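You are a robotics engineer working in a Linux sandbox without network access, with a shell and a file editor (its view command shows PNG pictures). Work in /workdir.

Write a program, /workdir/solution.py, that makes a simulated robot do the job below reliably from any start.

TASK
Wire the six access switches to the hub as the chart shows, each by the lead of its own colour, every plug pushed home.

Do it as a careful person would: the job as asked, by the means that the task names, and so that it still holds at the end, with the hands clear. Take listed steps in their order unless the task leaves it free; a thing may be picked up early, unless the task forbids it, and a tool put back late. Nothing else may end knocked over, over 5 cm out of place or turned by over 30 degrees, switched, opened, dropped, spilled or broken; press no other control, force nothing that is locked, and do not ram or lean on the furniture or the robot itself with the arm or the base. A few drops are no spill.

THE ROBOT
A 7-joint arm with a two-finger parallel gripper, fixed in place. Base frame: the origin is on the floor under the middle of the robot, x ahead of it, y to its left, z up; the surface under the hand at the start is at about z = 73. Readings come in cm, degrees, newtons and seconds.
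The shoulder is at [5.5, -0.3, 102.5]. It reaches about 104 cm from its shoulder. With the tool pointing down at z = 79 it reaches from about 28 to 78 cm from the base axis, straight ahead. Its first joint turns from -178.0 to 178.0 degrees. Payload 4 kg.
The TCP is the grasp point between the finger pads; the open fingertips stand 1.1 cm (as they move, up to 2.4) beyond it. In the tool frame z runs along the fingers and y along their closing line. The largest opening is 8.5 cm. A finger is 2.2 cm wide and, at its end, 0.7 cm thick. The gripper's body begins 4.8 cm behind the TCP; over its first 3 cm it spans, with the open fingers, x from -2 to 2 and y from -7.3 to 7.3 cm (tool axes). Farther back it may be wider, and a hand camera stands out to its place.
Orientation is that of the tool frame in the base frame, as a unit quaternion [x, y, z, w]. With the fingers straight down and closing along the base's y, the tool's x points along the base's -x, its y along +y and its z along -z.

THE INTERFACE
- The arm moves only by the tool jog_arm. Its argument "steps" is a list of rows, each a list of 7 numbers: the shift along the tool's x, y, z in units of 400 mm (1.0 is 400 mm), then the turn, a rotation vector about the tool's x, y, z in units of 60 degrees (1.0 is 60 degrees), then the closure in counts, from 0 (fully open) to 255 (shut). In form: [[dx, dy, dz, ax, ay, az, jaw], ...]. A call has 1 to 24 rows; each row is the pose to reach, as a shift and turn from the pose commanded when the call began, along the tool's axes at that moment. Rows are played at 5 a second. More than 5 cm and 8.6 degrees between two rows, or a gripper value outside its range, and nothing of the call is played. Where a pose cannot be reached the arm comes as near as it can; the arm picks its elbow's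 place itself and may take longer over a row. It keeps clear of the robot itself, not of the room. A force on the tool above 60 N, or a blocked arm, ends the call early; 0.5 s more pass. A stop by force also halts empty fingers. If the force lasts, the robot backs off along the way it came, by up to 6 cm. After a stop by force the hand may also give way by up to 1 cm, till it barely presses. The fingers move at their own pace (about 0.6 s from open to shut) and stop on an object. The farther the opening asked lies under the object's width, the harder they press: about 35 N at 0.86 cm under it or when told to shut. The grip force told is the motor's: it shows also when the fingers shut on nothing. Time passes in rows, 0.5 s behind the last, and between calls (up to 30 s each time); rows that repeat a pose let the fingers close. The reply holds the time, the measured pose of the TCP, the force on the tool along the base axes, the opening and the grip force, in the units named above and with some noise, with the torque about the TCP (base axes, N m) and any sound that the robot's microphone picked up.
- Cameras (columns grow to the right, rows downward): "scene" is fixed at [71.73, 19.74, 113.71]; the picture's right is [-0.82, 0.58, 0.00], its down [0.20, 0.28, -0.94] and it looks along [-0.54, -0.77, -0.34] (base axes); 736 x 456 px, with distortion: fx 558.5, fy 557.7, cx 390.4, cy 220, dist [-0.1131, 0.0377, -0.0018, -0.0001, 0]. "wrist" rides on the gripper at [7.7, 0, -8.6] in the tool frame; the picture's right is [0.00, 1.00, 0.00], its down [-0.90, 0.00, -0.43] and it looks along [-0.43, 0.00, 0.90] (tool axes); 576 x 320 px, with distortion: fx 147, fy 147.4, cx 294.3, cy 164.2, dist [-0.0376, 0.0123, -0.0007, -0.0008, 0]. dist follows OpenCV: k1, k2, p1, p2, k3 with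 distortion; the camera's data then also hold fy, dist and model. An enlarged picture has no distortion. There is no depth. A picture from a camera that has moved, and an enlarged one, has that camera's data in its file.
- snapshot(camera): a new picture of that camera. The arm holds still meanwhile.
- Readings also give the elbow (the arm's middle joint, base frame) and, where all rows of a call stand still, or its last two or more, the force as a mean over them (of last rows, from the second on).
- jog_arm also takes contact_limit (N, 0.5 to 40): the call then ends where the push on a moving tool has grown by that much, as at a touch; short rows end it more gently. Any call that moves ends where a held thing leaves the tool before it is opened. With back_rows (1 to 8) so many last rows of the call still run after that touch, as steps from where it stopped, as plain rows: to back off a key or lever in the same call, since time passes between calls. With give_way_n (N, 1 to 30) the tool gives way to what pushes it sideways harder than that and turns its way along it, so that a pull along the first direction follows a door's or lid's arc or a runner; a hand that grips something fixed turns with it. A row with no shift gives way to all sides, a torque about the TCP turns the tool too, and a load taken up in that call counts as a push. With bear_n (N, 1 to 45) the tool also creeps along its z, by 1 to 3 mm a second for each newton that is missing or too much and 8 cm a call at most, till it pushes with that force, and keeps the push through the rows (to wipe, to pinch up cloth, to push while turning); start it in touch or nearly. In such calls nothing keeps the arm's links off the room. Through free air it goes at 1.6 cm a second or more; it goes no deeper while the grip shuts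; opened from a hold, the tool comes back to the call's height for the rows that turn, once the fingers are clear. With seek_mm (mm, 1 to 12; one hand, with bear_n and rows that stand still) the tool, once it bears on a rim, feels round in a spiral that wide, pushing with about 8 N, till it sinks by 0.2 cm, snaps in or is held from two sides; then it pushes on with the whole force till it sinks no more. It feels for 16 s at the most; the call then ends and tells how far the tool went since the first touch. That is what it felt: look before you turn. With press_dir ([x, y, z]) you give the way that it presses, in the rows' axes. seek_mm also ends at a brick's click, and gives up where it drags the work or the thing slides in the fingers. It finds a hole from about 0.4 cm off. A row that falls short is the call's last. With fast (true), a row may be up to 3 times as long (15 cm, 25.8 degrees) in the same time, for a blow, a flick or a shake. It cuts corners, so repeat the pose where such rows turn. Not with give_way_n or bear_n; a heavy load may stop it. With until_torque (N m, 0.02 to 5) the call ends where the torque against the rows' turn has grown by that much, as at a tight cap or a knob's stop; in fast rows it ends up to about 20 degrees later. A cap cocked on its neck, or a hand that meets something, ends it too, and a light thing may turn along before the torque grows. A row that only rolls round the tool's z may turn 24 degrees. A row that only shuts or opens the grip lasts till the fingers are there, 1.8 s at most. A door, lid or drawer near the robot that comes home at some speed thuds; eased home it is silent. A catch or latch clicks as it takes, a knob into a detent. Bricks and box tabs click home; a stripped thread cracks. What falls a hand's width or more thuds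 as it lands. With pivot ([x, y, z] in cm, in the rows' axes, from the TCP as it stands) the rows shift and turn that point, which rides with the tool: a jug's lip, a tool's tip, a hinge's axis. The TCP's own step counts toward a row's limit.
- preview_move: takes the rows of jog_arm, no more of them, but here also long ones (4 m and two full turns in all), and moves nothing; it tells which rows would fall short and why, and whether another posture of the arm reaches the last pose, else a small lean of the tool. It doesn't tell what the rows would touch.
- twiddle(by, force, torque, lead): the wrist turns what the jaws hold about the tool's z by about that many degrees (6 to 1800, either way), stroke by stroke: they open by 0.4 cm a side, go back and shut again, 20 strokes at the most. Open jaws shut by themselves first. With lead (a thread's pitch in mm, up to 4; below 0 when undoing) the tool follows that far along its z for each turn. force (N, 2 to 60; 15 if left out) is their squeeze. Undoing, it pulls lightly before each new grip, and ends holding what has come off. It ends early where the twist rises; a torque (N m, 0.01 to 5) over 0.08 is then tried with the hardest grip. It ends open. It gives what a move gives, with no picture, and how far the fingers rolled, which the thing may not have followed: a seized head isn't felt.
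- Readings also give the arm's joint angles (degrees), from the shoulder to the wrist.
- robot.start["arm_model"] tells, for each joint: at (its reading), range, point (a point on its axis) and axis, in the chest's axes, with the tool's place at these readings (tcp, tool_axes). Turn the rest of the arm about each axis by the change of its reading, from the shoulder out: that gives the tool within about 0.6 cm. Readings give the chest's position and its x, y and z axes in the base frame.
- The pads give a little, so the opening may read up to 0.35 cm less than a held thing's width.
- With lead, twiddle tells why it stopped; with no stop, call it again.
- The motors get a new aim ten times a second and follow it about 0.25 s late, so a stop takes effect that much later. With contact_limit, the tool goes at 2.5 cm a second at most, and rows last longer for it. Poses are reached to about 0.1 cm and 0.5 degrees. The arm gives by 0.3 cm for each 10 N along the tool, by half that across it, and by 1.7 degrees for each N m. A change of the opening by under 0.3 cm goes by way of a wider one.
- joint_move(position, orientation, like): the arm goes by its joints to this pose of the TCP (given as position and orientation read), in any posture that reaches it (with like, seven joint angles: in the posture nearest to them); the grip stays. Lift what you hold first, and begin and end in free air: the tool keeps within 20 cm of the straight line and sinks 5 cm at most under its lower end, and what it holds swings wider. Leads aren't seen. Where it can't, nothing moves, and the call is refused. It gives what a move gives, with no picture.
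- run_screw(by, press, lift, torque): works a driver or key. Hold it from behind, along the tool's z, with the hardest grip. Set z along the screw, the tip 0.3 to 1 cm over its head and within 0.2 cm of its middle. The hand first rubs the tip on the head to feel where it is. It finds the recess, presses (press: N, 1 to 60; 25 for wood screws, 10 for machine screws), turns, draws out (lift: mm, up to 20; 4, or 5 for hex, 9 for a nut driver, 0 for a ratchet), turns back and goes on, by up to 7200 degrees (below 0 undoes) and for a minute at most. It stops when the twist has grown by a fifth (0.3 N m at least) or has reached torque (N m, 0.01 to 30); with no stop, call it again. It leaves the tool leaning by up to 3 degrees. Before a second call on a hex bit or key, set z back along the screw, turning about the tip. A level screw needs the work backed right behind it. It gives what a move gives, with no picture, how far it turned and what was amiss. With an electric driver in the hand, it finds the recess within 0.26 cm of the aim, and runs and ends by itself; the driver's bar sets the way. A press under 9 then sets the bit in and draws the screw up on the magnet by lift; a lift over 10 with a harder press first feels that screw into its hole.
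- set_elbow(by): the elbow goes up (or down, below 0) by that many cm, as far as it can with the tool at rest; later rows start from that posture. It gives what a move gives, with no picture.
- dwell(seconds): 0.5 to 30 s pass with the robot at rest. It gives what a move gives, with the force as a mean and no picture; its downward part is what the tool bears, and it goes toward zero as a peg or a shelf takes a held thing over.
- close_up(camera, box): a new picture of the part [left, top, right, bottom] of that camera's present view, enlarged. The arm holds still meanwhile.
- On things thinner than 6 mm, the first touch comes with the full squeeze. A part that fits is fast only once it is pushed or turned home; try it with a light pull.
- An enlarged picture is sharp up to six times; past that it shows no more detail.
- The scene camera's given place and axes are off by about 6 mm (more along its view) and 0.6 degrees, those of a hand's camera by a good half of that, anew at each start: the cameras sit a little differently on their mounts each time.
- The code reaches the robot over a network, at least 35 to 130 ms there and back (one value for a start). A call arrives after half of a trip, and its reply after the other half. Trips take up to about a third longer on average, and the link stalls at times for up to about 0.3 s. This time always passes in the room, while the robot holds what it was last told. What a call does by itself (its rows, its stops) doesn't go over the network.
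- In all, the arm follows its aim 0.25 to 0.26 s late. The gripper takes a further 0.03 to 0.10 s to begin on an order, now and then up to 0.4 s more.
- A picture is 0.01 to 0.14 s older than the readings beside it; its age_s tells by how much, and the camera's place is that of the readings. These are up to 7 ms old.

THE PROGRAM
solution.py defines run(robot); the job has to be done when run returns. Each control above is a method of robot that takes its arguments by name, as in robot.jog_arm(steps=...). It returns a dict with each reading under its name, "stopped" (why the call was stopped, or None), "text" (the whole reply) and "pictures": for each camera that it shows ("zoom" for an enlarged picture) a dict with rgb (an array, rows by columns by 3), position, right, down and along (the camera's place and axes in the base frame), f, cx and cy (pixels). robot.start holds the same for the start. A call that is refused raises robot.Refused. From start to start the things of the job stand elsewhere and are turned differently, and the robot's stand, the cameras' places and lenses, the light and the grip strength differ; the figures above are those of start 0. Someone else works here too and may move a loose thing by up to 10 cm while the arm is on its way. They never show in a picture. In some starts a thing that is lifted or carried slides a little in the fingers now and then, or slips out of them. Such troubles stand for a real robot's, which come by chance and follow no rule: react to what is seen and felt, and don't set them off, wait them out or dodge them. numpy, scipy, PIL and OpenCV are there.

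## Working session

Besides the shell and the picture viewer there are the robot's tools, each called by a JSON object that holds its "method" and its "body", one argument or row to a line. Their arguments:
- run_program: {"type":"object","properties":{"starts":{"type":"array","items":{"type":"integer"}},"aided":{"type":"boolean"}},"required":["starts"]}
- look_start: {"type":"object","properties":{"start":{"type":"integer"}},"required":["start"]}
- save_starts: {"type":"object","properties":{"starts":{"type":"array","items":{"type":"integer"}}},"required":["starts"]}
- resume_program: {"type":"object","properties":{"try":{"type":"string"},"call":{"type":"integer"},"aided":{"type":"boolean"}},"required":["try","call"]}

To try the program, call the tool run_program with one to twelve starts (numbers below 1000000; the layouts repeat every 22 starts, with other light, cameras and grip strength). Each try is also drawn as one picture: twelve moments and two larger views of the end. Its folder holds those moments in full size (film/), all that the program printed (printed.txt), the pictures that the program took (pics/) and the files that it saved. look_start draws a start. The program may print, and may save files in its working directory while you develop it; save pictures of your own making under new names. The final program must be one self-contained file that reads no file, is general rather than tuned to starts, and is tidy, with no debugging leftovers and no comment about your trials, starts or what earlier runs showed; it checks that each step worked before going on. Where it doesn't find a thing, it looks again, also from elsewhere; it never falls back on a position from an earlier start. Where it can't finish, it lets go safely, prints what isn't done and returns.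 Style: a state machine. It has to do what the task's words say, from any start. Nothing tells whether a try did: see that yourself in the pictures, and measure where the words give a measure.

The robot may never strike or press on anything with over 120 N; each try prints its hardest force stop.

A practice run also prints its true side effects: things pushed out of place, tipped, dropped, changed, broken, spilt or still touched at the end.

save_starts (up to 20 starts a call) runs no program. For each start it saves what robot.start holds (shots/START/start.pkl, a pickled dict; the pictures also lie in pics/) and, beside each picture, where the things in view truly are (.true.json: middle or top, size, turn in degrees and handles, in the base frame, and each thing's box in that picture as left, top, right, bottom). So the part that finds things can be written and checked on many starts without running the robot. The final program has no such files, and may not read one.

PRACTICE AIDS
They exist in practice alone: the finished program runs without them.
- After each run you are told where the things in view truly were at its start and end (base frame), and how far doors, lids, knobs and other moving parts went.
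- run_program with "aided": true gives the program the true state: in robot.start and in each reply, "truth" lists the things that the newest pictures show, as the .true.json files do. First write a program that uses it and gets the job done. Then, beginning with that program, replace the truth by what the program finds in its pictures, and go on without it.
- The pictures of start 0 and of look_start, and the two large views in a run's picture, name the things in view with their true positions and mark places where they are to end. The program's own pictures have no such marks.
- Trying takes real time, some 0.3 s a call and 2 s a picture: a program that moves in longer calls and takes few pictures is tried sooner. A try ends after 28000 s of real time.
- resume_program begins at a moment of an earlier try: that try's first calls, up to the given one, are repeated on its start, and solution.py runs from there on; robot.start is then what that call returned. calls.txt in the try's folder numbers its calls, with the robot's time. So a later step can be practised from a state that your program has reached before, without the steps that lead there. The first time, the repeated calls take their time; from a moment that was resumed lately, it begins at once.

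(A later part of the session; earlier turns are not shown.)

```bash
cd /workdir && cat src/f_room.py
```

```text
# ---------------------------------------------------------------- room for the hand

def hand_balls(width):
    """Balls that fill the hand and its mouth: centres in the tool frame, radii, and which are fingertips."""
    half = width / 2
    finger = [(x, half + 0.35, z, 0.35) for x in (0.28, 0.82) for z in (2.1, 1.6, 1.05, 0.5)]
    finger += [(0.55, half + 0.7, -0.2, 0.7), (0.55, half + 0.75, -1.2, 0.75), (0.6, half + 1.2, -2.0, 0.85),
               (1.1, 0.7 * half + 0.9, -3.5, 1.0), (1.1, 0.4 * half + 1.2, -5.2, 1.0), (0.4, 4.6, -7.3, 1.5)]
    finger += [(0.4, y, z, 0.9) for y, z in np.linspace((half + 2.4, -2.7), (5.5 + 0.25 * half, -6.4), 5)]
    balls = [(sx * x, sy * y, z, r) for x, y, z, r in finger for sx in (-1, 1) for sy in (-1, 1)]
    balls += [(0, y, -7.4, 2.2) for y in (-2.4, 0, 2.4)] + [(0, 0, z, 3.9) for z in (-11.5, -14)]
    balls += [(0, 0, z, 4.9) for z in range(-17, -38, -4)] + [(8, 0, -9.7, 2.0), (5.5, 0, -11, 1.3)]
    balls += [(-4.1, y, z, 1.6) for y in (-1.3, 0, 1.3) for z in (-9.7, -11.4)]
    balls += [(6, y, -15.5, 2.4) for y in (-3, 0, 3)] + [(x, 0, z, 0.5) for x in (-0.5, 0.5) for z in (1.2, 0, -1.2, -2.4)]
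    balls = np.array(balls, float)
    return balls[:, :3], balls[:, 3], balls[:, 3] < 0.5


def box_distance(points, low, high):
    return np.linalg.norm(np.maximum(np.maximum(np.subtract(low, points), np.subtract(points, high)), 0), axis=-1)


def post_distance(points, top, radius):
    offset = points - top
    return np.hypot(np.maximum(np.hypot(offset[..., 0], offset[..., 1]) - radius, 0), np.maximum(offset[..., 2], 0))


class Room:
    """What the hand has to keep off: the firm things, and the leads, which give way."""

    def __init__(self, bench, chart, taken, cables):
        self.bench, self.chart, self.taken, self.cables = bench, chart, taken, cables
        self.trees = [cKDTree(points) for points in cables]
        self.top = max([bench.table_z, *(np.sort(points[:, 2])[-5] for points in cables if len(points) > 5)])

    def with_cables(self, cables):
        return Room(self.bench, self.chart, self.taken, [np.vstack(both) for both in zip(self.cables, cables)])

    def without_flat_cables(self):
        return Room(self.bench, self.chart, self.taken,
                    [points[points[:, 2] > self.bench.table_z + 0.8] for points in self.cables])

    def clearance(self, points, but=None):
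        """Distance to the hub, the switches, the chart and the standing plugs but the one in socket `but`."""
        bench = self.bench
        local = bench.local(points)
        folded = np.concatenate([np.abs(local[..., :1]), local[..., 1:]], -1)
        distances = [self.chart.clearance(points) - 0.4, box_distance(local, *HUB_BOX), box_distance(folded, *HUB_FEET)]
        for cap, socket in zip(bench.caps, bench.local(bench.sockets[6:])):
            distances.append(post_distance(points, cap, CAP_RADIUS + 0.5))
            distances.append(box_distance(local - socket, *BLOCK_BOX))
        for index in self.taken - {but}:
            top = bench.sockets[index] + (BARREL_LENGTH + RELIEF_LENGTH) * UP
            distances.append(post_distance(points, top, BARREL_RADIUS))
        return np.min(distances, 0)

    def hand_clearance(self, poses, width, but=None):
        """The least gap between hand and firm things; the fingertips may come nearer, and touch the table."""
        centres, radii, tips = hand_balls(width)
        points = np.array([pose.to_base(centres) for pose in poses])
        gaps = self.clearance(points, but) - radii + 0.2 * tips
        return min(gaps.min(), (points[..., 2] - radii)[:, ~tips].min() - self.bench.table_z)

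    def lead_distance(self, points, but=None):
        return np.min([tree.query(points, distance_upper_bound=8)[0].clip(max=8)
                       for colour, tree in enumerate(self.trees) if colour != but], 0)

    def brush(self, poses, width, but=None):
        """How deep the hand dips into leads other than the one of colour `but`, summed over these poses."""
        centres, radii, _ = hand_balls(width)
        points = np.array([pose.to_base(centres) for pose in poses])
        return np.maximum(radii - self.lead_distance(points, but), 0).max(1).sum()

    def pinch_gap(self, pose, width, but):
        """The gap between other leads and the space that the fingertips sweep as they shut."""
        span = np.linspace(-width / 2 - 0.7, width / 2 + 0.7, 13)
        points = [(x, y, z) for x in np.linspace(-1.05, 1.05, 6) for y in span for z in (2.35, 1.9, 1.4, 0.9)]
        return self.lead_distance(pose.to_base(points), but).min()

    def snare_gap(self, pose, width, but):
        """The gap between other leads and the way down of the fingers' mouth: what crosses that gets caught."""
        mouth = pose.to_base([(0, y, FINGER_CORNER[2]) for y in np.linspace(-width / 2, width / 2, 5)])
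        return self.lead_distance(mouth + np.arange(2, 24, 0.5)[:, None, None] * UP, but).min()


# ---------------------------------------------------------------- planning

def plan_route(arm, chart, goal, posture, height):
    """Poses with their postures that lead up to `height`, across and down to a goal, keeping off the chart."""
    centres, radii, _ = hand_balls(arm.width)

    def misses(joints, even, place):
        pose = arm.hand_at(joints)
        points = pose.to_base(centres)
        crowding = [height - 3 - (points[:, 2] - radii).min(),
                    2.5 - (chart.clearance(points) - radii).min() if chart else 0,
                    (pose.tilt - 65) / 10, *(np.abs(joints) - JOINT_LIMITS) / 2]
        return np.r_[pose.place - place, (joints - even) / 8, 3 * np.maximum(crowding, 0)]

    count = int(max(np.linalg.norm(goal.place - arm.pose.place) / 16, np.abs(posture - arm.joints).max() / 35)) + 1
    route = []
    for even, place in zip(np.linspace(arm.joints, posture, count + 1), np.linspace(arm.pose.place, goal.place, count + 1)):
        joints = least_squares(misses, even, args=(even, np.r_[place[:2], max(place[2], height)]), ftol=1e-3).x
        route.append((arm.hand_at(joints), joints))
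    return [step for step in route if not step[0].is_near(arm.pose, 2, 6) and not step[0].is_near(goal, 2, 6)] \
        + [(goal, posture)]


@dataclass
class Grasp:
    """A pose of the hand, its opening, how hard it is to get there, and the plug as it will sit in the tool frame."""
    pose: Pose
    width: float
    cost: float
    held: Plug = None


def tip_corner(tilt):
    """The fingertips' lower corner in the tool frame."""
    return FINGER_CORNER * [np.clip(tilt / 20, -1, 1), 1, 1]


def nominal_hold(colour, angle, behind):
    """A plug in the tool frame at `angle` to the fingers, whose corner is `behind` its face and flush with its side."""
    way = turn(LEFT, angle) @ UP
    return Plug(colour, FINGER_CORNER + behind * way + BARREL_RADIUS * np.cross(LEFT, way), way)


def opening(skew, play):
    """How wide the fingers open to come down skew on a plug."""
    return (2 * BARREL_RADIUS + 2.2 * abs(np.sin(np.radians(skew)))) / np.cos(np.radians(skew)) + play


def reach_cost(arm, room, pose, width, colour):
    """What it takes to bring the open fingers down to a pose on a lead; inf if they can't get there."""
    descent = [pose.shifted(height * UP) for height in (0, 1.5, 4, 8)]
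    gap = room.pinch_gap(pose, width, colour)
    if gap < 0.18:
        return np.inf
    strain, firm = arm.strain(descent[0], descent[-1]), room.hand_clearance(descent, width)
    snare = room.snare_gap(pose, width, colour)
    if strain >= 1 or firm < 0.3 or snare < 0.5:
        return np.inf
    return 2 * strain ** 2 + max(0.8 - firm, 0) + 8 * max(0.5 - gap, 0) + 2 * max(1.2 - snare, 0) \
        + 0.3 * room.brush(descent, width, colour)


def plan_grasp(arm, room, plug, holds):
    """The best way to take a loose plug so that it can be plugged in, or None.

    `holds` gives a cost for each angle between plug and fingers.  These may come `skew` to the plug, as they turn it
    into line when they shut.
    """
    def choice_cost(choice):
        skew, angle, behind, play = choice
        return abs(skew) / 20 + holds[angle] + abs(behind - 2.1) + 0.6 * (1.4 - play)

    best = None
    for choice in sorted(product((0, 12, -12, 24, -24, 36, -36), holds, (2.1, 1.8, 2.35), (1.4, 0.9, 0.55)),
                         key=choice_cost):
        if best and choice_cost(choice) > best.cost - 0.1:
            break
        skew, angle, behind, play = choice
        tilt = 90 + plug.pitch - angle
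        width = opening(skew, play)
        held = nominal_hold(plug.colour, angle, behind)
        pose = Pose.holding(held.at(-behind), plug.at(-behind), heading(plug.way) + skew, tilt)
        pose = pose.shifted(max(room.bench.table_z - pose.to_base(tip_corner(tilt))[2], 0) * UP)
        cost = choice_cost(choice) + reach_cost(arm, room, pose, width, plug.colour)
        if cost < (best.cost if best else np.inf):
            best = Grasp(pose, width, cost, held)
    return best


def plan_shallow_grasp(arm, room, plug):
    """The best way to shift a plug with the fingertips, keeping them above the cables that lie beside it, or None."""
    room, best = room.without_flat_cables(), None
    for skew, behind, play, flip in product((0, 15, -15, 30, -30, 45, -45), (1.4, 0.7, 2.1), (1.2, 0.6), (0, 180)):
        cost = abs(skew) / 20 + abs(behind - 1.4) + 0.6 * (1.2 - play) + flip / 360
        if best and cost > best.cost - 0.1:
            continue
        middle = plug.at(-behind)
        tips = np.r_[middle[:2], max(middle[2] - BARREL_RADIUS, room.bench.table_z + 2 * CABLE_RADIUS)]
        pose = Pose.holding(tip_corner(0), tips, heading(plug.way) + skew + flip, 0)
        width = opening(skew, play)
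        cost += reach_cost(arm, room, pose, width, plug.colour)
        if cost < (best.cost if best else np.inf):
            way = level(heading(plug.way) + skew)
            best = Grasp(pose, width, cost, Plug(plug.colour, middle + behind * way, way).seen_from(pose))
    return best


def plan_pinch(arm, room, colour, line, anchor, tried):
    """The best way to take a lead by its cable near the start of `line`, or None; `tried` are places to shun.

    Cable that the line doesn't account for is taken to hang beyond its start.
    """
    if len(line) < 3:
        return None
    lengths = np.r_[0, np.cumsum(np.linalg.norm(np.diff(line, axis=0), axis=1))]
    reaches = np.zeros(len(line)) if anchor is None else np.linalg.norm(line - anchor, axis=1)
    unseen = max(CABLE_LENGTH - reaches.min() - lengths[-1 if anchor is None else reaches.argmin()] - 2, 0)
    best = None
    for index in range(1, min(len(line) - 1, 22)):
        point, way = line[index], unit(line[index - 1] - line[index + 1])
        beyond = min(lengths[index] + unseen, CABLE_LENGTH - reaches[index] - 3)
        if abs(way[2]) > 0.75 or room.clearance(point) < 0.3 or beyond > CABLE_LENGTH - 16:
            continue
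        base = lengths[index] / 5 + 3 * sum(np.linalg.norm(point - place) < 2 for place in tried)
        for skew, tilt, width, flip in product((0, 25, -25, 45, -45), (25, 45, 0, -25), (2.2, 1.3), (0, 180)):
            cost = base + abs(skew) / 30 + abs(tilt - 25) / 60 + 0.5 * (2.2 - width) + flip / 360
            if best and cost > best.cost - 0.1:
                continue
            width += abs(skew) / 30
            corner = np.r_[point[:2], max(point[2] - 0.9, room.bench.table_z)]
            pose = Pose.holding(tip_corner(tilt), corner, heading(way) + skew + flip, tilt)
            cost += reach_cost(arm, room, pose, width, colour)
            if cost < (best.cost if best else np.inf):
                along = level(heading(way) + skew)
                face = corner + 0.4 * UP + (beyond + RELIEF_LENGTH + BARREL_LENGTH) * along
                best = Grasp(pose, width, cost, Plug(colour, face, along).seen_from(pose))
    return best


def overhang(held):
    """The length of cable between the fingers and a held lead's plug."""
    return (held.tail - tip_corner(0)) @ held.way


def plan_laying(arm, room, held, other_end, anchored):
    """Where to lay a held end of a lead so that its plug is easy to take again, or None.

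    The cable is stiff and pushes the plug along unless it lies nearly stretched; an anchored one must not go taut.
    A free end that is not behind the row is dragged there.
    """
    bench, now, beyond = room.bench, held.carried_to(arm.pose), overhang(held)
    stretch = CABLE_LENGTH + (20 if bench.local(other_end)[1] < 2 else 0)
    tilt = float(np.clip(wrap(90 * np.sign(held.way[0]) - np.degrees(np.arctan2(held.way[0], held.way[2]))), -30, 50))
    options = []
    for across, away, lean in product(range(-39, 40, 3), range(8, 27, 2), range(0, 181, 20)):
        way = level(heading(bench.across) + lean)
        plug = Plug(held.colour, bench.point(across, away, BARREL_RADIUS) + way * BARREL_LENGTH / 2, way)
        span, bend = np.linalg.norm(plug.tail - other_end), abs(wrap(heading(plug.tail - other_end) - heading(way)))
        cost = np.linalg.norm(plug.middle - now.middle) / 20 + abs(away - 14) / 12 + 1 - way[:2] @ now.way[:2]
        if not anchored:
            options.append((cost + abs(way @ bench.away) + bend / 60 + max(stretch - span, 0) / 4, plug))
        elif np.linalg.norm(plug.tail - beyond * way - other_end) < CABLE_LENGTH - beyond - 6:
            options.append((cost + bend / 20 + abs(CABLE_LENGTH - 10 - span) / 3, plug))
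    if not options:
        return None
    spines = np.array([plug.at(np.arange(-5.0, 3.0)) for _, plug in options])
    space = np.minimum(room.lead_distance(spines, held.colour), room.clearance(spines) - 1).min(1)
    costs = np.array([cost for cost, _ in options]) + 2 * np.maximum(2.5 - space, 0)
    for plug in (options[index][1] for index in costs.argsort()[:80]):
        pose = Pose.holding(held.middle, plug.middle, heading(plug.way) + (180 if held.way[0] < 0 else 0), tilt)
        lowest = pose.to_base([tip_corner(tilt), held.face, held.at(-BARREL_LENGTH)])[:, 2] \
            - [0, BARREL_RADIUS, BARREL_RADIUS]
        pose = pose.shifted((bench.table_z - lowest.min()) * UP)
        if bench.local(pose.place)[1] > 5 and reach_cost(arm, room, pose, 3.0, held.colour) < 2:
            grasp = plan_grasp(arm, room, plug, HOLDS)
            if grasp and grasp.cost < 2:
                return pose
    return None


def plugging_pose(socket, held, yaw):
    """The hand that has the plug `held` (in the tool frame) upright and home in the socket."""
    axes = tool_axes(yaw, -np.degrees(np.arctan2(held.way[0], held.way[2])))
    axes = turn(level(yaw), np.degrees(np.arcsin(held.way[1]))) @ axes
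    return Pose(socket - axes @ held.face, axes)


def stand_off(bench, berth):
    """Where the hand waits before it brings a plug to its socket, pushing other leads aside."""
    return berth.shifted(2.5 * bench.away + (PIN_LENGTH + 2.5) * UP)


def plan_plugging(arm, room, index, held):
    """The best pose of the hand for a plug that is home in a socket, or None.

    The hand leans away from the robot if it can, which tips the cable towards the robot, off the loose leads.
    """
    best = None
    for lean in sorted(range(-180, 180, 10), key=abs):
        cost = (lean / (50 if index < 6 else 75)) ** 2
        if best and cost > best.cost:
            break
        pose = plugging_pose(room.bench.sockets[index], held, heading(room.bench.away) + lean)
        sweep = [stand_off(room.bench, pose), pose, pose.shifted(2 * UP), pose.backed(2), pose.backed(5)]
        firm, strain = room.hand_clearance(sweep, RELEASE_WIDTH, but=index), arm.strain(*sweep)
        if firm > 0.3 and strain < 1:
            cost += 2 * strain ** 2 + max(1.0 - firm, 0) + 0.25 * room.brush(sweep, RELEASE_WIDTH, held.colour)
            if best is None or cost < best.cost:
                best = Grasp(pose, RELEASE_WIDTH, cost, held)
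    return best


def plan_berths(arm, room, index, colour):
    """For each angle of hold with which a plug can go into this socket, the best pose of the hand."""
    berths = {angle: plan_plugging(arm, room, index, nominal_hold(colour, angle, 2.1)) for angle in HOLDS}
    return {angle: berth for angle, berth in berths.items() if berth}


def best_berth(arm, room, index, colour):
    """The best way to take hold of the plug that stands in a socket, or None."""
    return min(plan_berths(arm, room, index, colour).values(), key=lambda berth: berth.cost, default=None)


def hold_costs(berths):
    """What each angle of hold costs more than the best of them."""
    costs = {angle: HOLDS[angle] + berth.cost for angle, berth in berths.items()}
    return {angle: cost - min(costs.values()) for angle, cost in costs.items()}
```

```bash
cd /workdir && sed -n 262,345p src/g_job.py
```

```text
        state, self.plug, self.socket, self.grasp = best
        self.setbacks["astray", self.colour] += self.is_astray(self.colour)
        log("chosen", state.name, COLOURS[self.colour], self.bench.local(self.grasp.pose.place).round(1), "to", self.socket, "cost", round(self.grasp.cost, 2), "tilt", round(self.grasp.pose.tilt))
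        return state

    def plan_pick(self, room, plug, socket):
        """The best grasp of a plug for this socket; with no socket, for shifting it."""
        if socket is None:
            return plan_shallow_grasp(self.arm, room, plug)
        return plan_grasp(self.arm, room, plug, hold_costs(plan_berths(self.arm, room, socket, plug.colour)))

    def options_for(self, colour):
        """What might be done next with a lead, the likeliest first: rows of penalty, state, plug and socket.

        The end towards its switch goes first, since the other way round the cable curls about the hub's plug.  An end
        that can't be taken for plugging is shifted, and so is a lead that is astray.  The last resort is to pull a
        plug out again.
        """
        sockets, outward = self.open_sockets(colour), self.outward(colour)
        plugs = sorted(self.loose_plugs(colour)[:len(sockets)], key=lambda plug: -plug.middle @ outward)
        if len(plugs) < len(sockets) and plugs and (plugs[0].middle - self.room.cables[colour].mean(0)) @ outward < 0:
            plugs.insert(0, None)
        first, second = [*plugs, None, None][:2]
        shifts = [(2.5, State.PICK, first, None), (3, State.PINCH, first, None)]
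        if self.is_astray(colour):
            return [*shifts, (7, State.PICK, second, None)]
        if self.setbacks["refused", sockets[0]] and self.blocker(sockets[0]) is not None:
            return [(0, State.UNPLUG, None, self.blocker(sockets[0])), (4, State.PICK, first, sockets[0])]
        return [(0, State.PICK, first, sockets[0]), *shifts, (8, State.PICK, second, sockets[-1]),
                *((9, State.UNPLUG, None, index) for index, own in self.plugged.items() if own == colour)]

    def outward(self, colour):
        """The direction in which the end of a lead lies that is to be taken first."""
        bench = self.bench
        return -bench.away if self.is_astray(colour) else np.sign(bench.local(bench.sockets[6 + colour])[0]) * bench.across

    def moves_for(self, colour, budget):
        """The options for a lead that can be carried out for less than `budget`: cost, state, plug, socket, grasp."""
        arm, room, moves = self.arm, self.room, []
        for penalty, state, plug, socket in self.options_for(colour):
            if penalty >= min([budget, *(move[0] for move in moves)]):
                break
            if state is State.UNPLUG:
                grasp = self.setbacks["unplug", socket] < 2 and best_berth(arm, room, socket, self.plugged[socket])
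            elif state is State.PINCH:
                grasp = plan_pinch(arm, room, colour, self.cable_from(colour, plug), self.anchor(colour), self.tried)
            else:
                grasp = plug and self.plan_pick(room, plug, socket)
                penalty += 1.5 * sum(np.linalg.norm(plug.middle - place) < 1 for place in self.tried) if grasp else 0
            log("  move", COLOURS[colour], penalty, state.name, plug and state is State.PICK and (self.bench.local(plug.middle).round(1), round(wrap(heading(plug.way) - heading(self.bench.across))), round(plug.pitch)), grasp and (round(float(grasp.width), 1), round(float(grasp.cost), 2), round(float(overhang(grasp.held)), 1)))
            if grasp:
                moves.append((penalty + grasp.cost, state, plug, socket, grasp))
        return moves

    def cable_from(self, colour, plug):
        """The line of a lead's cable from this plug on; with no plug, from the end that is to be taken next."""
        points, line, anchor = self.room.cables[colour], self.leads.lines[colour], self.anchor(colour)
        if plug:
            return trace_cable(points[distance_to_segment(points, plug.face, plug.tail) > 1.0], plug.tail)
        if anchor is not None:
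            return trace_cable(points, anchor)[::-1]
        return line if (line[0] - line[-1]) @ self.outward(colour) > 0 else line[::-1]

    # ------------------------------------------------------------ taking a plug

    def setback(self, why, weight=1):
        print(f"{COLOURS[self.colour]} lead: {why}")
        self.setbacks[self.colour] += weight

    def steer(self, pose, point, tolerance):
        """Goes to a pose, and trims it till this point of the tool frame is where it should be."""
        arm = self.arm
        arm.go(pose, step=1.5)
        for _ in range(10):
            miss = pose.to_base(point) - arm.pose.to_base(point)
            if np.linalg.norm(miss * [1, 1, 0.4]) < tolerance:
                return True
            arm.go(arm.pose.shifted(0.8 * miss) if arm.pose.is_near(pose, 1, 0.8) else pose)
        return np.linalg.norm(miss) < 3 * tolerance

    def look_closely(self, plug, grasp):
        """Two close views of a plug, from either side of it and above the leads; None if the hand can't get there."""
        arm, room = self.arm, self.room
        for height in (8, 11, 14, 18, 22):
```

```bash
cd /workdir && cat src/e_leads.py src/d_chart.py src/x_dev.py
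```

```text
# ---------------------------------------------------------------- the leads

def outline_table(sides, ends):
    """Outline points as columns: place along the plug, radius, angle round it, and the end (1, -1) they mark."""
    rows = [(ahead, radius, 90, 0) for places, radius in sides for ahead in places]
    rows += [(ahead, radius, arc, np.sign(ahead + 1)) for ahead, radius, arcs in ends for arc in arcs]
    return np.array([(a, r, sign * np.radians(arc), end) for a, r, arc, end in rows for sign in (-1, 1)]).T


LOOSE_OUTLINE = outline_table([(np.linspace(-0.25, -2.55, 7), 0.543)],
                              [(0.0, 0.5, (26, 38, 50)), (-BARREL_LENGTH, 0.5, (60, 66))])
HELD_OUTLINE = outline_table([((-0.12, -0.19, -0.26), 0.543), ((0.3, 0.55, 0.8, 1.05), 0.175), ((1.28,), 0.137),
                              ((-3.0,), 0.371), ((-3.25,), 0.335), ((-3.5,), 0.299)],
                             [(PIN_LENGTH, 0.04, (90,)), (0.0, 0.5, (5, 15, 26, 36, 46, 56)),
                              (-BARREL_LENGTH, 0.5, (60, 66)), (-BARREL_LENGTH - RELIEF_LENGTH, 0.265, (55, 65))])
HELD_PARTS = np.split(np.arange(HELD_OUTLINE.shape[1]), [22, 24, 36, 40])


@dataclass
class Plug:
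    """`face` is the middle of the barrel's front face; `way` points along the pin."""
    colour: int
    face: np.ndarray
    way: np.ndarray
    score: float = 0.0

    def at(self, ahead):
        return self.face + np.multiply.outer(ahead, self.way)

    @property
    def middle(self):
        return self.at(-BARREL_LENGTH / 2)

    @property
    def tail(self):
        return self.at(-BARREL_LENGTH - RELIEF_LENGTH)

    @property
    def pitch(self):
        return float(np.degrees(np.arcsin(np.clip(self.way[2], -1, 1))))

    def seen_from(self, pose):
        """This plug in the tool frame of a pose."""
        return Plug(self.colour, pose.to_tool(self.face), self.way @ pose.axes)

    def carried_to(self, pose):
        """This plug, given in the tool frame, with the hand at a pose."""
        return Plug(self.colour, pose.to_base(self.face), pose.axes @ self.way)


def chroma(rgb):
    """Pixels as complex numbers: the angle is the hue, the size the saturation."""
    return rgb @ np.exp(2j * np.pi * np.arange(3) / 3) / (rgb.max(-1) + 15.0)


def colourfulness(rgb, view, colour):
    """How strongly each pixel has the hue that this colour has in a view, whatever its brightness."""
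    turned = chroma(rgb) * np.exp(-1j * np.angle(chroma(view.rgb[view.labels == colour]).sum()))
    return np.maximum(turned.real - 1.5 * np.abs(turned.imag), 0)


def plug_likeness(views, colour, faces, ways):
    """For many guesses at once: how much of a plug's shape has the colour, less how much around it has."""
    inside = [(s, r) for s in (-0.2, -0.8, -1.35, -1.9, -2.5) for r in (-0.36, 0, 0.36)] + [(-3.1, 0), (-3.5, 0)] * 3
    outside = [(s, r) for s in (-0.3, -1.35, -2.4, -3.3) for r in (-0.78, 0.78)] + [(0.6, 0), (1.0, 0)] * 3
    ahead, aside = np.array(inside + outside).T
    weight = np.r_[np.full(len(inside), 1 / len(inside)), np.full(len(outside), -1 / len(outside))]
    total = 0
    for view in views:
        sides = unit(np.cross(ways, faces - view.place))
        points = faces[:, None] + ahead[:, None] * ways[:, None] + aside[:, None] * sides[:, None]
        total = total + (view.lookup(view.labels, points, -1) == colour) @ weight
    return total / len(views)


def plug_outline(plug, eye, held):
    """Points on a plug's outline as seen from `eye`, and the directions that lead out of it there."""
    ahead, radius, arc, end = HELD_OUTLINE if held else LOOSE_OUTLINE
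    side = unit(np.cross(plug.way, plug.face - eye))
    near = np.cross(plug.way, side)
    centres = plug.at(ahead)
    hidden = np.where(end * ((eye - centres) @ plug.way) > 0, -1, 1)
    points = centres + radius[:, None] * (np.outer(hidden * np.cos(arc), near) + np.outer(np.sin(arc), side))
    return points, np.outer(end, plug.way) + np.outer(np.sign(arc) * (end == 0), side)


def outline_edges(view, plug, search, held):
    """The edge near each outline point: pixels, their normals, and which were found."""
    points, normals = plug_outline(plug, view.place, held)
    pixels = view.project(points)
    across = unit(view.project(points + 0.05 * normals) - pixels)
    scale = view.scale(plug.face)
    steps = np.arange(-search * scale - 1, search * scale + 1.01, 0.5)
    places = (pixels[:, None] + steps[:, None] * across[:, None]).astype(np.float32)
    profile = cv2.remap(view.rgb, places[..., 0], places[..., 1], cv2.INTER_LINEAR).astype(np.float32)
    if held:
        drop = np.linalg.norm(np.diff(cv2.GaussianBlur(np.sqrt(profile + 4), (7, 1), 1.2), axis=1), axis=2) / 5
    else:
        drop = -np.diff(cv2.GaussianBlur(colourfulness(profile, view, plug.colour), (7, 1), 1.2), axis=1).clip(max=0)
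    peak = drop.argmax(1)
    weight = drop ** 2 * (np.abs(np.arange(drop.shape[1]) - peak[:, None]) <= 3)
    offset = weight @ (steps[1:] - 0.25) / (weight.sum(1) + 1e-12)
    found = (drop.max(1) > 0.02) & (peak > 0) & (peak < drop.shape[1] - 1) & view.sees(points, 3)
    return pixels + offset[:, None] * across, across, found


def fit_plug(views, plug, side, spread, searches, held=False):
    """Moves a plug till its outline lies on the edges in the views; its score is the share of the outline that fits.

    `spread` gives the likely errors: along the plug, across it and along `side`, then the tilts to those two.
    """
    axes = np.array([plug.way, np.cross(side, plug.way), side])

    def moved(x):
        way = unit(plug.way + x[3:] @ axes[1:])
        return Plug(plug.colour, plug.middle + x[:3] @ axes + way * BARREL_LENGTH / 2, way)

    def misses(x):
        now = moved(x)
        return np.array([((view.project(plug_outline(now, view.place, held)[0]) - pixels) * across).sum(1) * found
                         for view, (pixels, across, found) in zip(views, edges)])

    x = np.zeros(5)
    for search in searches:
        edges = [outline_edges(view, moved(x), search, held) for view in views]
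        x = least_squares(lambda x: np.r_[misses(x).ravel(), x / spread], x, loss="cauchy", f_scale=0.8,
                          x_scale=spread, ftol=1e-3).x
    allowed = max(1.2, (0.02 if held else 0.04) * max(view.scale(plug.face) for view in views))
    fits = (np.abs(misses(x)) < allowed) & np.array([found for _, _, found in edges])
    result = moved(x)
    result.score = np.mean([fits[:, part].mean() for part in HELD_PARTS]) if held else fits.mean()
    return result


def fit_loose_plug(views, plug):
    side = unit(np.cross(plug.way, UP + 0.01))
    return fit_plug(views, plug, side, np.array([1.0, 1.0, 1.0, 0.5, 0.5]), (0.35, 0.2, 0.15))


def fit_held_plug(view, plug, side, steady):
    """The plug between the fingers, which close along `side`, or None.  It may have slid or turned since it was taken.

    The camera tells a turn less well than a slide, so for a `steady` plug a turn has to fit much better to be believed.
    """
    def doubt(other):
        return 0.08 * np.linalg.norm(other.at(-2.1) - plug.at(-2.1)) \
            + (0.05 if steady else 0.01) * angle_between(other.way, plug.way) ** 0.5

    guesses = []
    for slide, swing, aside in product(np.arange(-4, 5) * 0.3, np.arange(-3, 4) * 8, (0, 0.12, -0.12)):
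        way = turn(side, swing) @ plug.way
        guesses.append(Plug(plug.colour, plug.at(-2.1) + (2.1 + slide) * way + aside * side, way))
    best, merit = None, 0.5
    for guess in sorted(guesses, key=doubt):
        if merit > 0.96 - doubt(guess):
            break
        found = fit_plug([view], guess, side, np.array([0.4, 0.06, 0.1, 0.02, 0.015]), (0.2, 0.1, 0.06, 0.05), held=True)
        if found.score - doubt(found) > merit:
            best, merit = found, found.score - doubt(found)
    return best


def socket_is_bare(views, socket):
    """Whether one of these views shows nothing coloured where a plug would stand in this socket."""
    spine = box_around(socket + np.outer(np.arange(1.2, 3.3, 0.2), UP), 0.25).reshape(8, -1, 3)
    return any(np.mean((view.lookup(view.labels, spine, 0) < 0).all(0)) > 0.6 for view in views)


def standing_gap(view, socket, colour):
    """How far a plug stands out of its socket, by the rims of its barrel; None if the view doesn't show its foot."""
    gaps = np.arange(-0.12, PIN_LENGTH, 0.02)
    toward = heading(view.place - socket)
    rims = socket + np.array([0.54 * level(toward + arc) for arc in range(-50, 51, 10)]) + gaps[:, None, None] * UP
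    shades = cv2.GaussianBlur(np.sqrt(view.rgb.astype(np.float32) + 4), (0, 0), 0.8)

    def edge(height):
        step = view.sample(rims + (height + 0.05) * UP, shades) - view.sample(rims + (height - 0.05) * UP, shades)
        return np.median(np.linalg.norm(step, axis=2), axis=1)

    def share(height, labels):
        return np.isin(view.lookup(view.labels, rims + height * UP, -1), labels).mean(1)

    shown = np.min([*(share(height, (-1, colour)) for height in (-0.25, -0.1)),
                    *(share(height, colour) for height in (0.1, 0.4)),
                    *(1 - share(height, -1) for height in (0.9, 1.5, 2.4))], 0) > 0.7
    foot, shoulder = edge(0) * shown, np.max([edge(BARREL_LENGTH + play) for play in (-0.1, -0.05, 0)], 0)
    best = (np.sqrt(foot) * np.clip(shoulder, 0.2, 0.5)).argmax()
    return gaps[best] if best > 0 and foot[best] > 1.2 else None


def settled(plug, table_z, doubt):
    """The plug flat on the table if it is within `doubt` of that, else no steeper than its height allows."""
    rise = plug.middle[2] - table_z - BARREL_RADIUS
    rise *= rise > doubt
    slope = np.clip(plug.way[2], *np.array([-2, 2]) * rise / BARREL_LENGTH)
    way = np.sqrt(1 - slope ** 2) * level(heading(plug.way)) + slope * UP
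    return Plug(plug.colour, np.r_[plug.middle[:2], table_z + BARREL_RADIUS + rise] + way * BARREL_LENGTH / 2, way)


class Leads:
    """The leads in three views from above: for each its points, its middle line, its plugs and what lies on it."""

    def __init__(self, views, bench, chart):
        self.views, self.bench = views, bench
        for view in views:
            self.blank_fixed_colours(view, bench, chart)
        self.points, self.plugs = [], []
        for colour in range(len(COLOURS)):
            points, girth = self.carve(colour)
            keep = (chart.clearance(points) > 0.7) | (points[:, 2] < bench.table_z + 1.3)
            self.points.append(thinned(points[keep], 0.25))
            self.plugs.append(self.find_plugs(colour, points[keep], girth[keep]))
        self.lines = [whole_line(points) for points in self.points]
        hidden = [hidden_stretches(points, line) for points, line in zip(self.points, self.lines)]
        self.covered_by = [{other for other, points in enumerate(self.points) if other != colour and len(stretch)
                            and cKDTree(points).query(stretch)[0].min() < 0.45} for colour, stretch in enumerate(hidden)]
        self.points = [np.vstack(both) for both in zip(self.points, hidden)]

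    @staticmethod
    def blank_fixed_colours(view, bench, chart):
        """Takes the caps, their socket rings and the chart's discs out of a view's colour labels."""
        circle = np.array([level(yaw) for yaw in range(0, 360, 20)])
        for colour in range(len(COLOURS)):
            cap = bench.caps[colour] + (CAP_RADIUS + 0.15) * circle
            shapes = [np.vstack([cap, cap - 1.1 * UP]), bench.sockets[6 + colour] + (RING_OUTER + 0.15) * circle]
            shapes += [middle + 2.1 * circle[:, :2] @ [chart.across, chart.upward] for middle, _ in chart.marks()]
            blank = np.zeros(view.labels.shape, np.uint8)
            for shape in shapes:
                if view.sees(shape).any():
                    cv2.fillConvexPoly(blank, cv2.convexHull(np.rint(view.project(shape)).astype(np.int32)), 1)
            view.labels[(blank > 0) & (view.labels == colour)] = -1

    def carve(self, colour):
        """Points that have the colour in all views, and the least half-width in cm that it has there."""
        masks = [(view.labels == colour).astype(np.uint8) for view in self.views]
        first = self.views[0]
        rays = first.rays(np.argwhere(masks[0])[:, ::-1])
        rays = rays[rays[:, 2] < -0.3]
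        ground = self.bench.local(first.place + rays * (self.bench.table_z - first.place[2]) / rays[:, 2:])
        rays = rays[(np.abs(ground[:, 0]) < 75) & (ground[:, 1] > -25) & (ground[:, 1] < 50)]
        heights = self.bench.table_z + np.r_[np.arange(0.1, 4, 0.15), np.arange(4, 20, 0.25)]
        points = (first.place + rays[:, None] * ((heights - first.place[2]) / rays[:, 2:])[..., None]).reshape(-1, 3)
        for view, mask in zip(self.views[1:], masks[1:]):
            points = points[view.lookup(mask, points, 0) > 0]
        girth = np.full(len(points), np.inf)
        for view, mask in zip(self.views, masks):
            depth = cv2.distanceTransform(cv2.morphologyEx(mask, cv2.MORPH_CLOSE, disc(2)), cv2.DIST_L2, 5) - 0.5
            girth = np.minimum(girth, view.lookup(depth, points, 0) / view.scale(points))
        return points, girth

    def find_plugs(self, colour, points, girth):
        ways = np.array([np.cos(pitch) * level(yaw) + np.sin(pitch) * UP for yaw in range(0, 360, 10)
                         for pitch in np.radians([-85, -60, -40, -20, 0, 20, 40])])
        ahead = BARREL_LENGTH / 2 + np.arange(-1.0, 1.01, 0.25)
        plugs = []
        for _ in range(5):
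            if not len(points) or girth.max() < 0.27:
                break
            near = np.linalg.norm(points - points[girth.argmax()], axis=1)
            core = (near < 1.5) & (girth > 0.75 * girth.max())
            middle = points[core].mean(0)
            faces = (middle + ahead[:, None, None] * ways).reshape(-1, 3)
            guesses = np.tile(ways, (len(ahead), 1))
            likeness = plug_likeness(self.views, colour, faces, guesses)
            best = likeness.argmax()
            used = near < 1.5
            if likeness[best] > 0.45:
                plug = fit_loose_plug(self.views, Plug(colour, faces[best], guesses[best]))
                likeness = plug_likeness(self.views, colour, plug.face[None], plug.way[None])[0]
                plug.score = min(likeness, plug.score + 0.15)
                if plug.score > 0.55 and all(np.linalg.norm(plug.middle - p.middle) > 1.0 for p in plugs):
                    plugs.append(plug)
                    used |= distance_to_segment(points, plug.face, plug.tail) < 1.1
            points, girth = points[~used], girth[~used]
        return sorted(plugs, key=lambda plug: -plug.score)[:2]


def trace_cable(points, start):
    """The middle line of a cable's points, in steps of about 1 cm, from `start` to the far end."""
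    nodes = thinned(points, 0.6)
    if len(nodes) < 5:
        return np.empty((0, 3))
    gaps = np.linalg.norm(nodes[:, None] - nodes, axis=2)
    lengths, before = dijkstra(np.where(gaps < 5, gaps + 2 * np.maximum(gaps - 1.2, 0), 0), return_predecessors=True,
                               indices=np.linalg.norm(nodes - start, axis=1).argmin())
    node, path = np.where(np.isfinite(lengths), lengths, -1).argmax(), []
    while node >= 0:
        middle = points[np.linalg.norm((points - nodes[node]) * [1, 1, 0.6], axis=1) < 0.8].mean(0)
        if not path or np.linalg.norm(middle - path[-1]) > 0.8:
            path.append(middle)
        node = before[node]
    return np.array(path[::-1])


def whole_line(points):
    """The middle line of a cable from end to end."""
    line = trace_cable(points, np.median(points, 0)) if len(points) else points
    return trace_cable(points, line[-1]) if len(line) else line


def hidden_stretches(points, line):
    """Points that join a cable's points where something hides it."""
    if len(line) < 2:
        return np.empty((0, 3))
    line = np.vstack([np.linspace(a, b, int(np.linalg.norm(b - a) / 0.15) + 2) for a, b in zip(line, line[1:])])
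    return line[cKDTree(points).query(line)[0] > 0.3]


def cables_near(views, place, table_z):
    """For each colour the points round a place that have it in all these views."""
    span = np.arange(-4.5, 4.5, 0.15)
    grid = np.stack(np.meshgrid(place[0] + span, place[1] + span, np.arange(table_z + 0.1, place[2] + 1.2, 0.15)), -1)
    labels = np.array([view.lookup(view.labels, grid, -1) for view in views])
    return [grid[(labels == colour).all(0)] for colour in range(len(COLOURS))]


def thinned(points, cell):
    """One point, the mean, for each cube of that size."""
    if not len(points):
        return points
    _, group, counts = np.unique(np.floor(points / cell), axis=0, return_inverse=True, return_counts=True)
    return np.stack([np.bincount(group.ravel(), points[:, k]) for k in range(3)], 1) / counts[:, None]


def distance_to_segment(points, a, b):
    share = np.clip((points - a) @ (b - a) / ((b - a) @ (b - a)), 0, 1)
    return np.linalg.norm(points - a - np.multiply.outer(share, b - a), axis=-1)
# ---------------------------------------------------------------- the chart

class Chart:
    """The leaning card: where it stands, and which hub socket it gives each colour."""

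    def __init__(self, foot, yaw, lean=CHART_LEAN):
        self.foot, self.across = np.asarray(foot, float), level(yaw)
        self.upward = turn(self.across, -lean) @ UP
        self.normal = np.cross(self.across, self.upward)
        self.wiring = None

    def point(self, across, up):
        return self.foot + np.multiply.outer(across, self.across) + np.multiply.outer(up, self.upward)

    def marks(self):
        """The middle of each row's disc and the end of its line, from the top row down."""
        heights = CHART_TOP_ROW - CHART_PITCH * np.arange(6)
        return np.stack([self.point(np.full(6, x), heights) for x in (CHART_DISC_X, CHART_LINE_END_X)], 1)

    def clearance(self, points):
        """Distance to the card, with the space behind it counted as part of it."""
        offset = np.asarray(points) - self.foot
        front = offset @ self.normal
        outside = [np.abs(offset @ self.across) - CHART_WIDTH / 2, offset @ self.upward - CHART_HEIGHT,
                   np.maximum(front, -front - 16)]
        return np.linalg.norm(np.maximum(outside, 0), axis=0) + np.minimum(np.max(outside, 0), 0)

    def numeral_scores(self, view, row):
        """How well the numeral in a row's box matches each of 1 to 6."""
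        middle = self.point(CHART_BOX_X, CHART_TOP_ROW - CHART_PITCH * row)
        sheet = Sheet(middle, self.across, -self.upward, (-1.6, 1.6), (-1.9, 1.9), 0.1)
        ink = -view.sample(sheet.grid()).astype(np.float32).mean(2)
        scores = []
        for glyph in NUMERALS:
            pattern = np.array([[mark == "#" for mark in line] for line in glyph.split()], np.float32)
            pattern = cv2.GaussianBlur(cv2.resize(pattern, None, fx=2, fy=2), (0, 0), 0.7)
            scores.append(cv2.matchTemplate(ink, pattern, cv2.TM_CCOEFF_NORMED).max())
        return scores


def chart_rows(view):
    """For each colour seen as a disc with a line to its right: the pixels of the disc and of the line's end."""
    rows = {}
    for colour in range(len(COLOURS)):
        mask = cv2.morphologyEx((view.labels == colour).astype(np.uint8), cv2.MORPH_CLOSE, np.ones((1, 7), np.uint8))
        count, parts, stats, _ = cv2.connectedComponentsWithStats(mask)
        for part in sorted(range(1, count), key=lambda k: -stats[k, cv2.CC_STAT_WIDTH])[:6]:
            shape = (parts == part).astype(np.uint8)
            depth = cv2.distanceTransform(shape, cv2.DIST_L2, 5)
            middle = np.argwhere(depth > 0.6 * depth.max()).mean(0)[::-1]
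            pixels = np.argwhere(shape)[:, ::-1]
            end = pixels[pixels[:, 0] == pixels[:, 0].max()].mean(0)
            if depth.max() > 4 and 7 < (end[0] - middle[0]) / depth.max() < 24 \
                    and middle[0] - pixels[:, 0].min() < 2.5 * depth.max() and len(pixels) < 16 * depth.max() ** 2:
                rows[colour] = (middle, end)
                break
    return rows


def read_chart(view, bench):
    """The chart as this picture shows it, or None if it can't be read for certain."""
    rows = chart_rows(view)
    if len(rows) < len(COLOURS):
        return None
    colours = sorted(rows, key=lambda colour: rows[colour][0][1])
    pixels = np.array([rows[colour] for colour in colours])

    def misses(x):
        return (view.project(Chart(x[:3], *x[3:]).marks()) - pixels).ravel() / view.scale(start[:3])

    start = np.r_[bench.point(0, 32, CHART_FOOT), heading(bench.across), CHART_LEAN]
    fit = least_squares(lambda x: np.r_[misses(x) / 0.15, (x - start)[[2, 4]] / [0.3, 1]], start, loss="soft_l1")
    if np.median(np.abs(misses(fit.x))) > 0.3:
        return None
    chart = Chart(fit.x[:3], *fit.x[3:])
    scores = np.array([chart.numeral_scores(view, row) for row in range(6)])
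    numerals = linear_sum_assignment(-scores)[1]
    if scores[np.arange(6), numerals].min() < 0.6 or np.sum(scores.argmax(1) == numerals) < 5:
        return None
    chart.wiring = {colour: int(numeral) for colour, numeral in zip(colours, numerals)}
    return chart
import pickle, time
np.set_printoptions(precision=3, suppress=True, linewidth=250)
_LOG = []
_N = [0]
_T0 = time.time()
def log(*a):
    _LOG.append(" ".join(str(x) for x in a))
    with open("log.txt", "a") as f: f.write(_LOG[-1] + "\n")
_print = print
def print(*a):
    log("PRINT", *a); _print(*a)
def clock(arm): return f"t={arm.reply.get('clock')} real={time.time()-_T0:.0f}"
def keep_survey(job, views):
    _N[0] += 1
    log("survey", _N[0])
    pickle.dump(dict(home=dict(job.plugged), views=[dict(jpg=cv2.imencode('.png', v.rgb[:, :, ::-1])[1], position=v.told_place, right=v.told_axes[0], down=v.told_axes[1], along=v.told_axes[2], f=v.focal[0], cx=v.centre[0], cy=v.centre[1]) for v in views]), open(f"survey{_N[0]:02d}.pkl", "wb"))
def film(job, tag):
    b = job.bench
    z = zoom_on(job.robot, "scene", job.scene, [b.point(x, y, z) for x in (-36, 36) for y in (-8, 22) for z in (0, 16)])
    cv2.imwrite(f"f{_N[0]:02d}_{tag}.png", z["rgb"][:, :, ::-1])
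```

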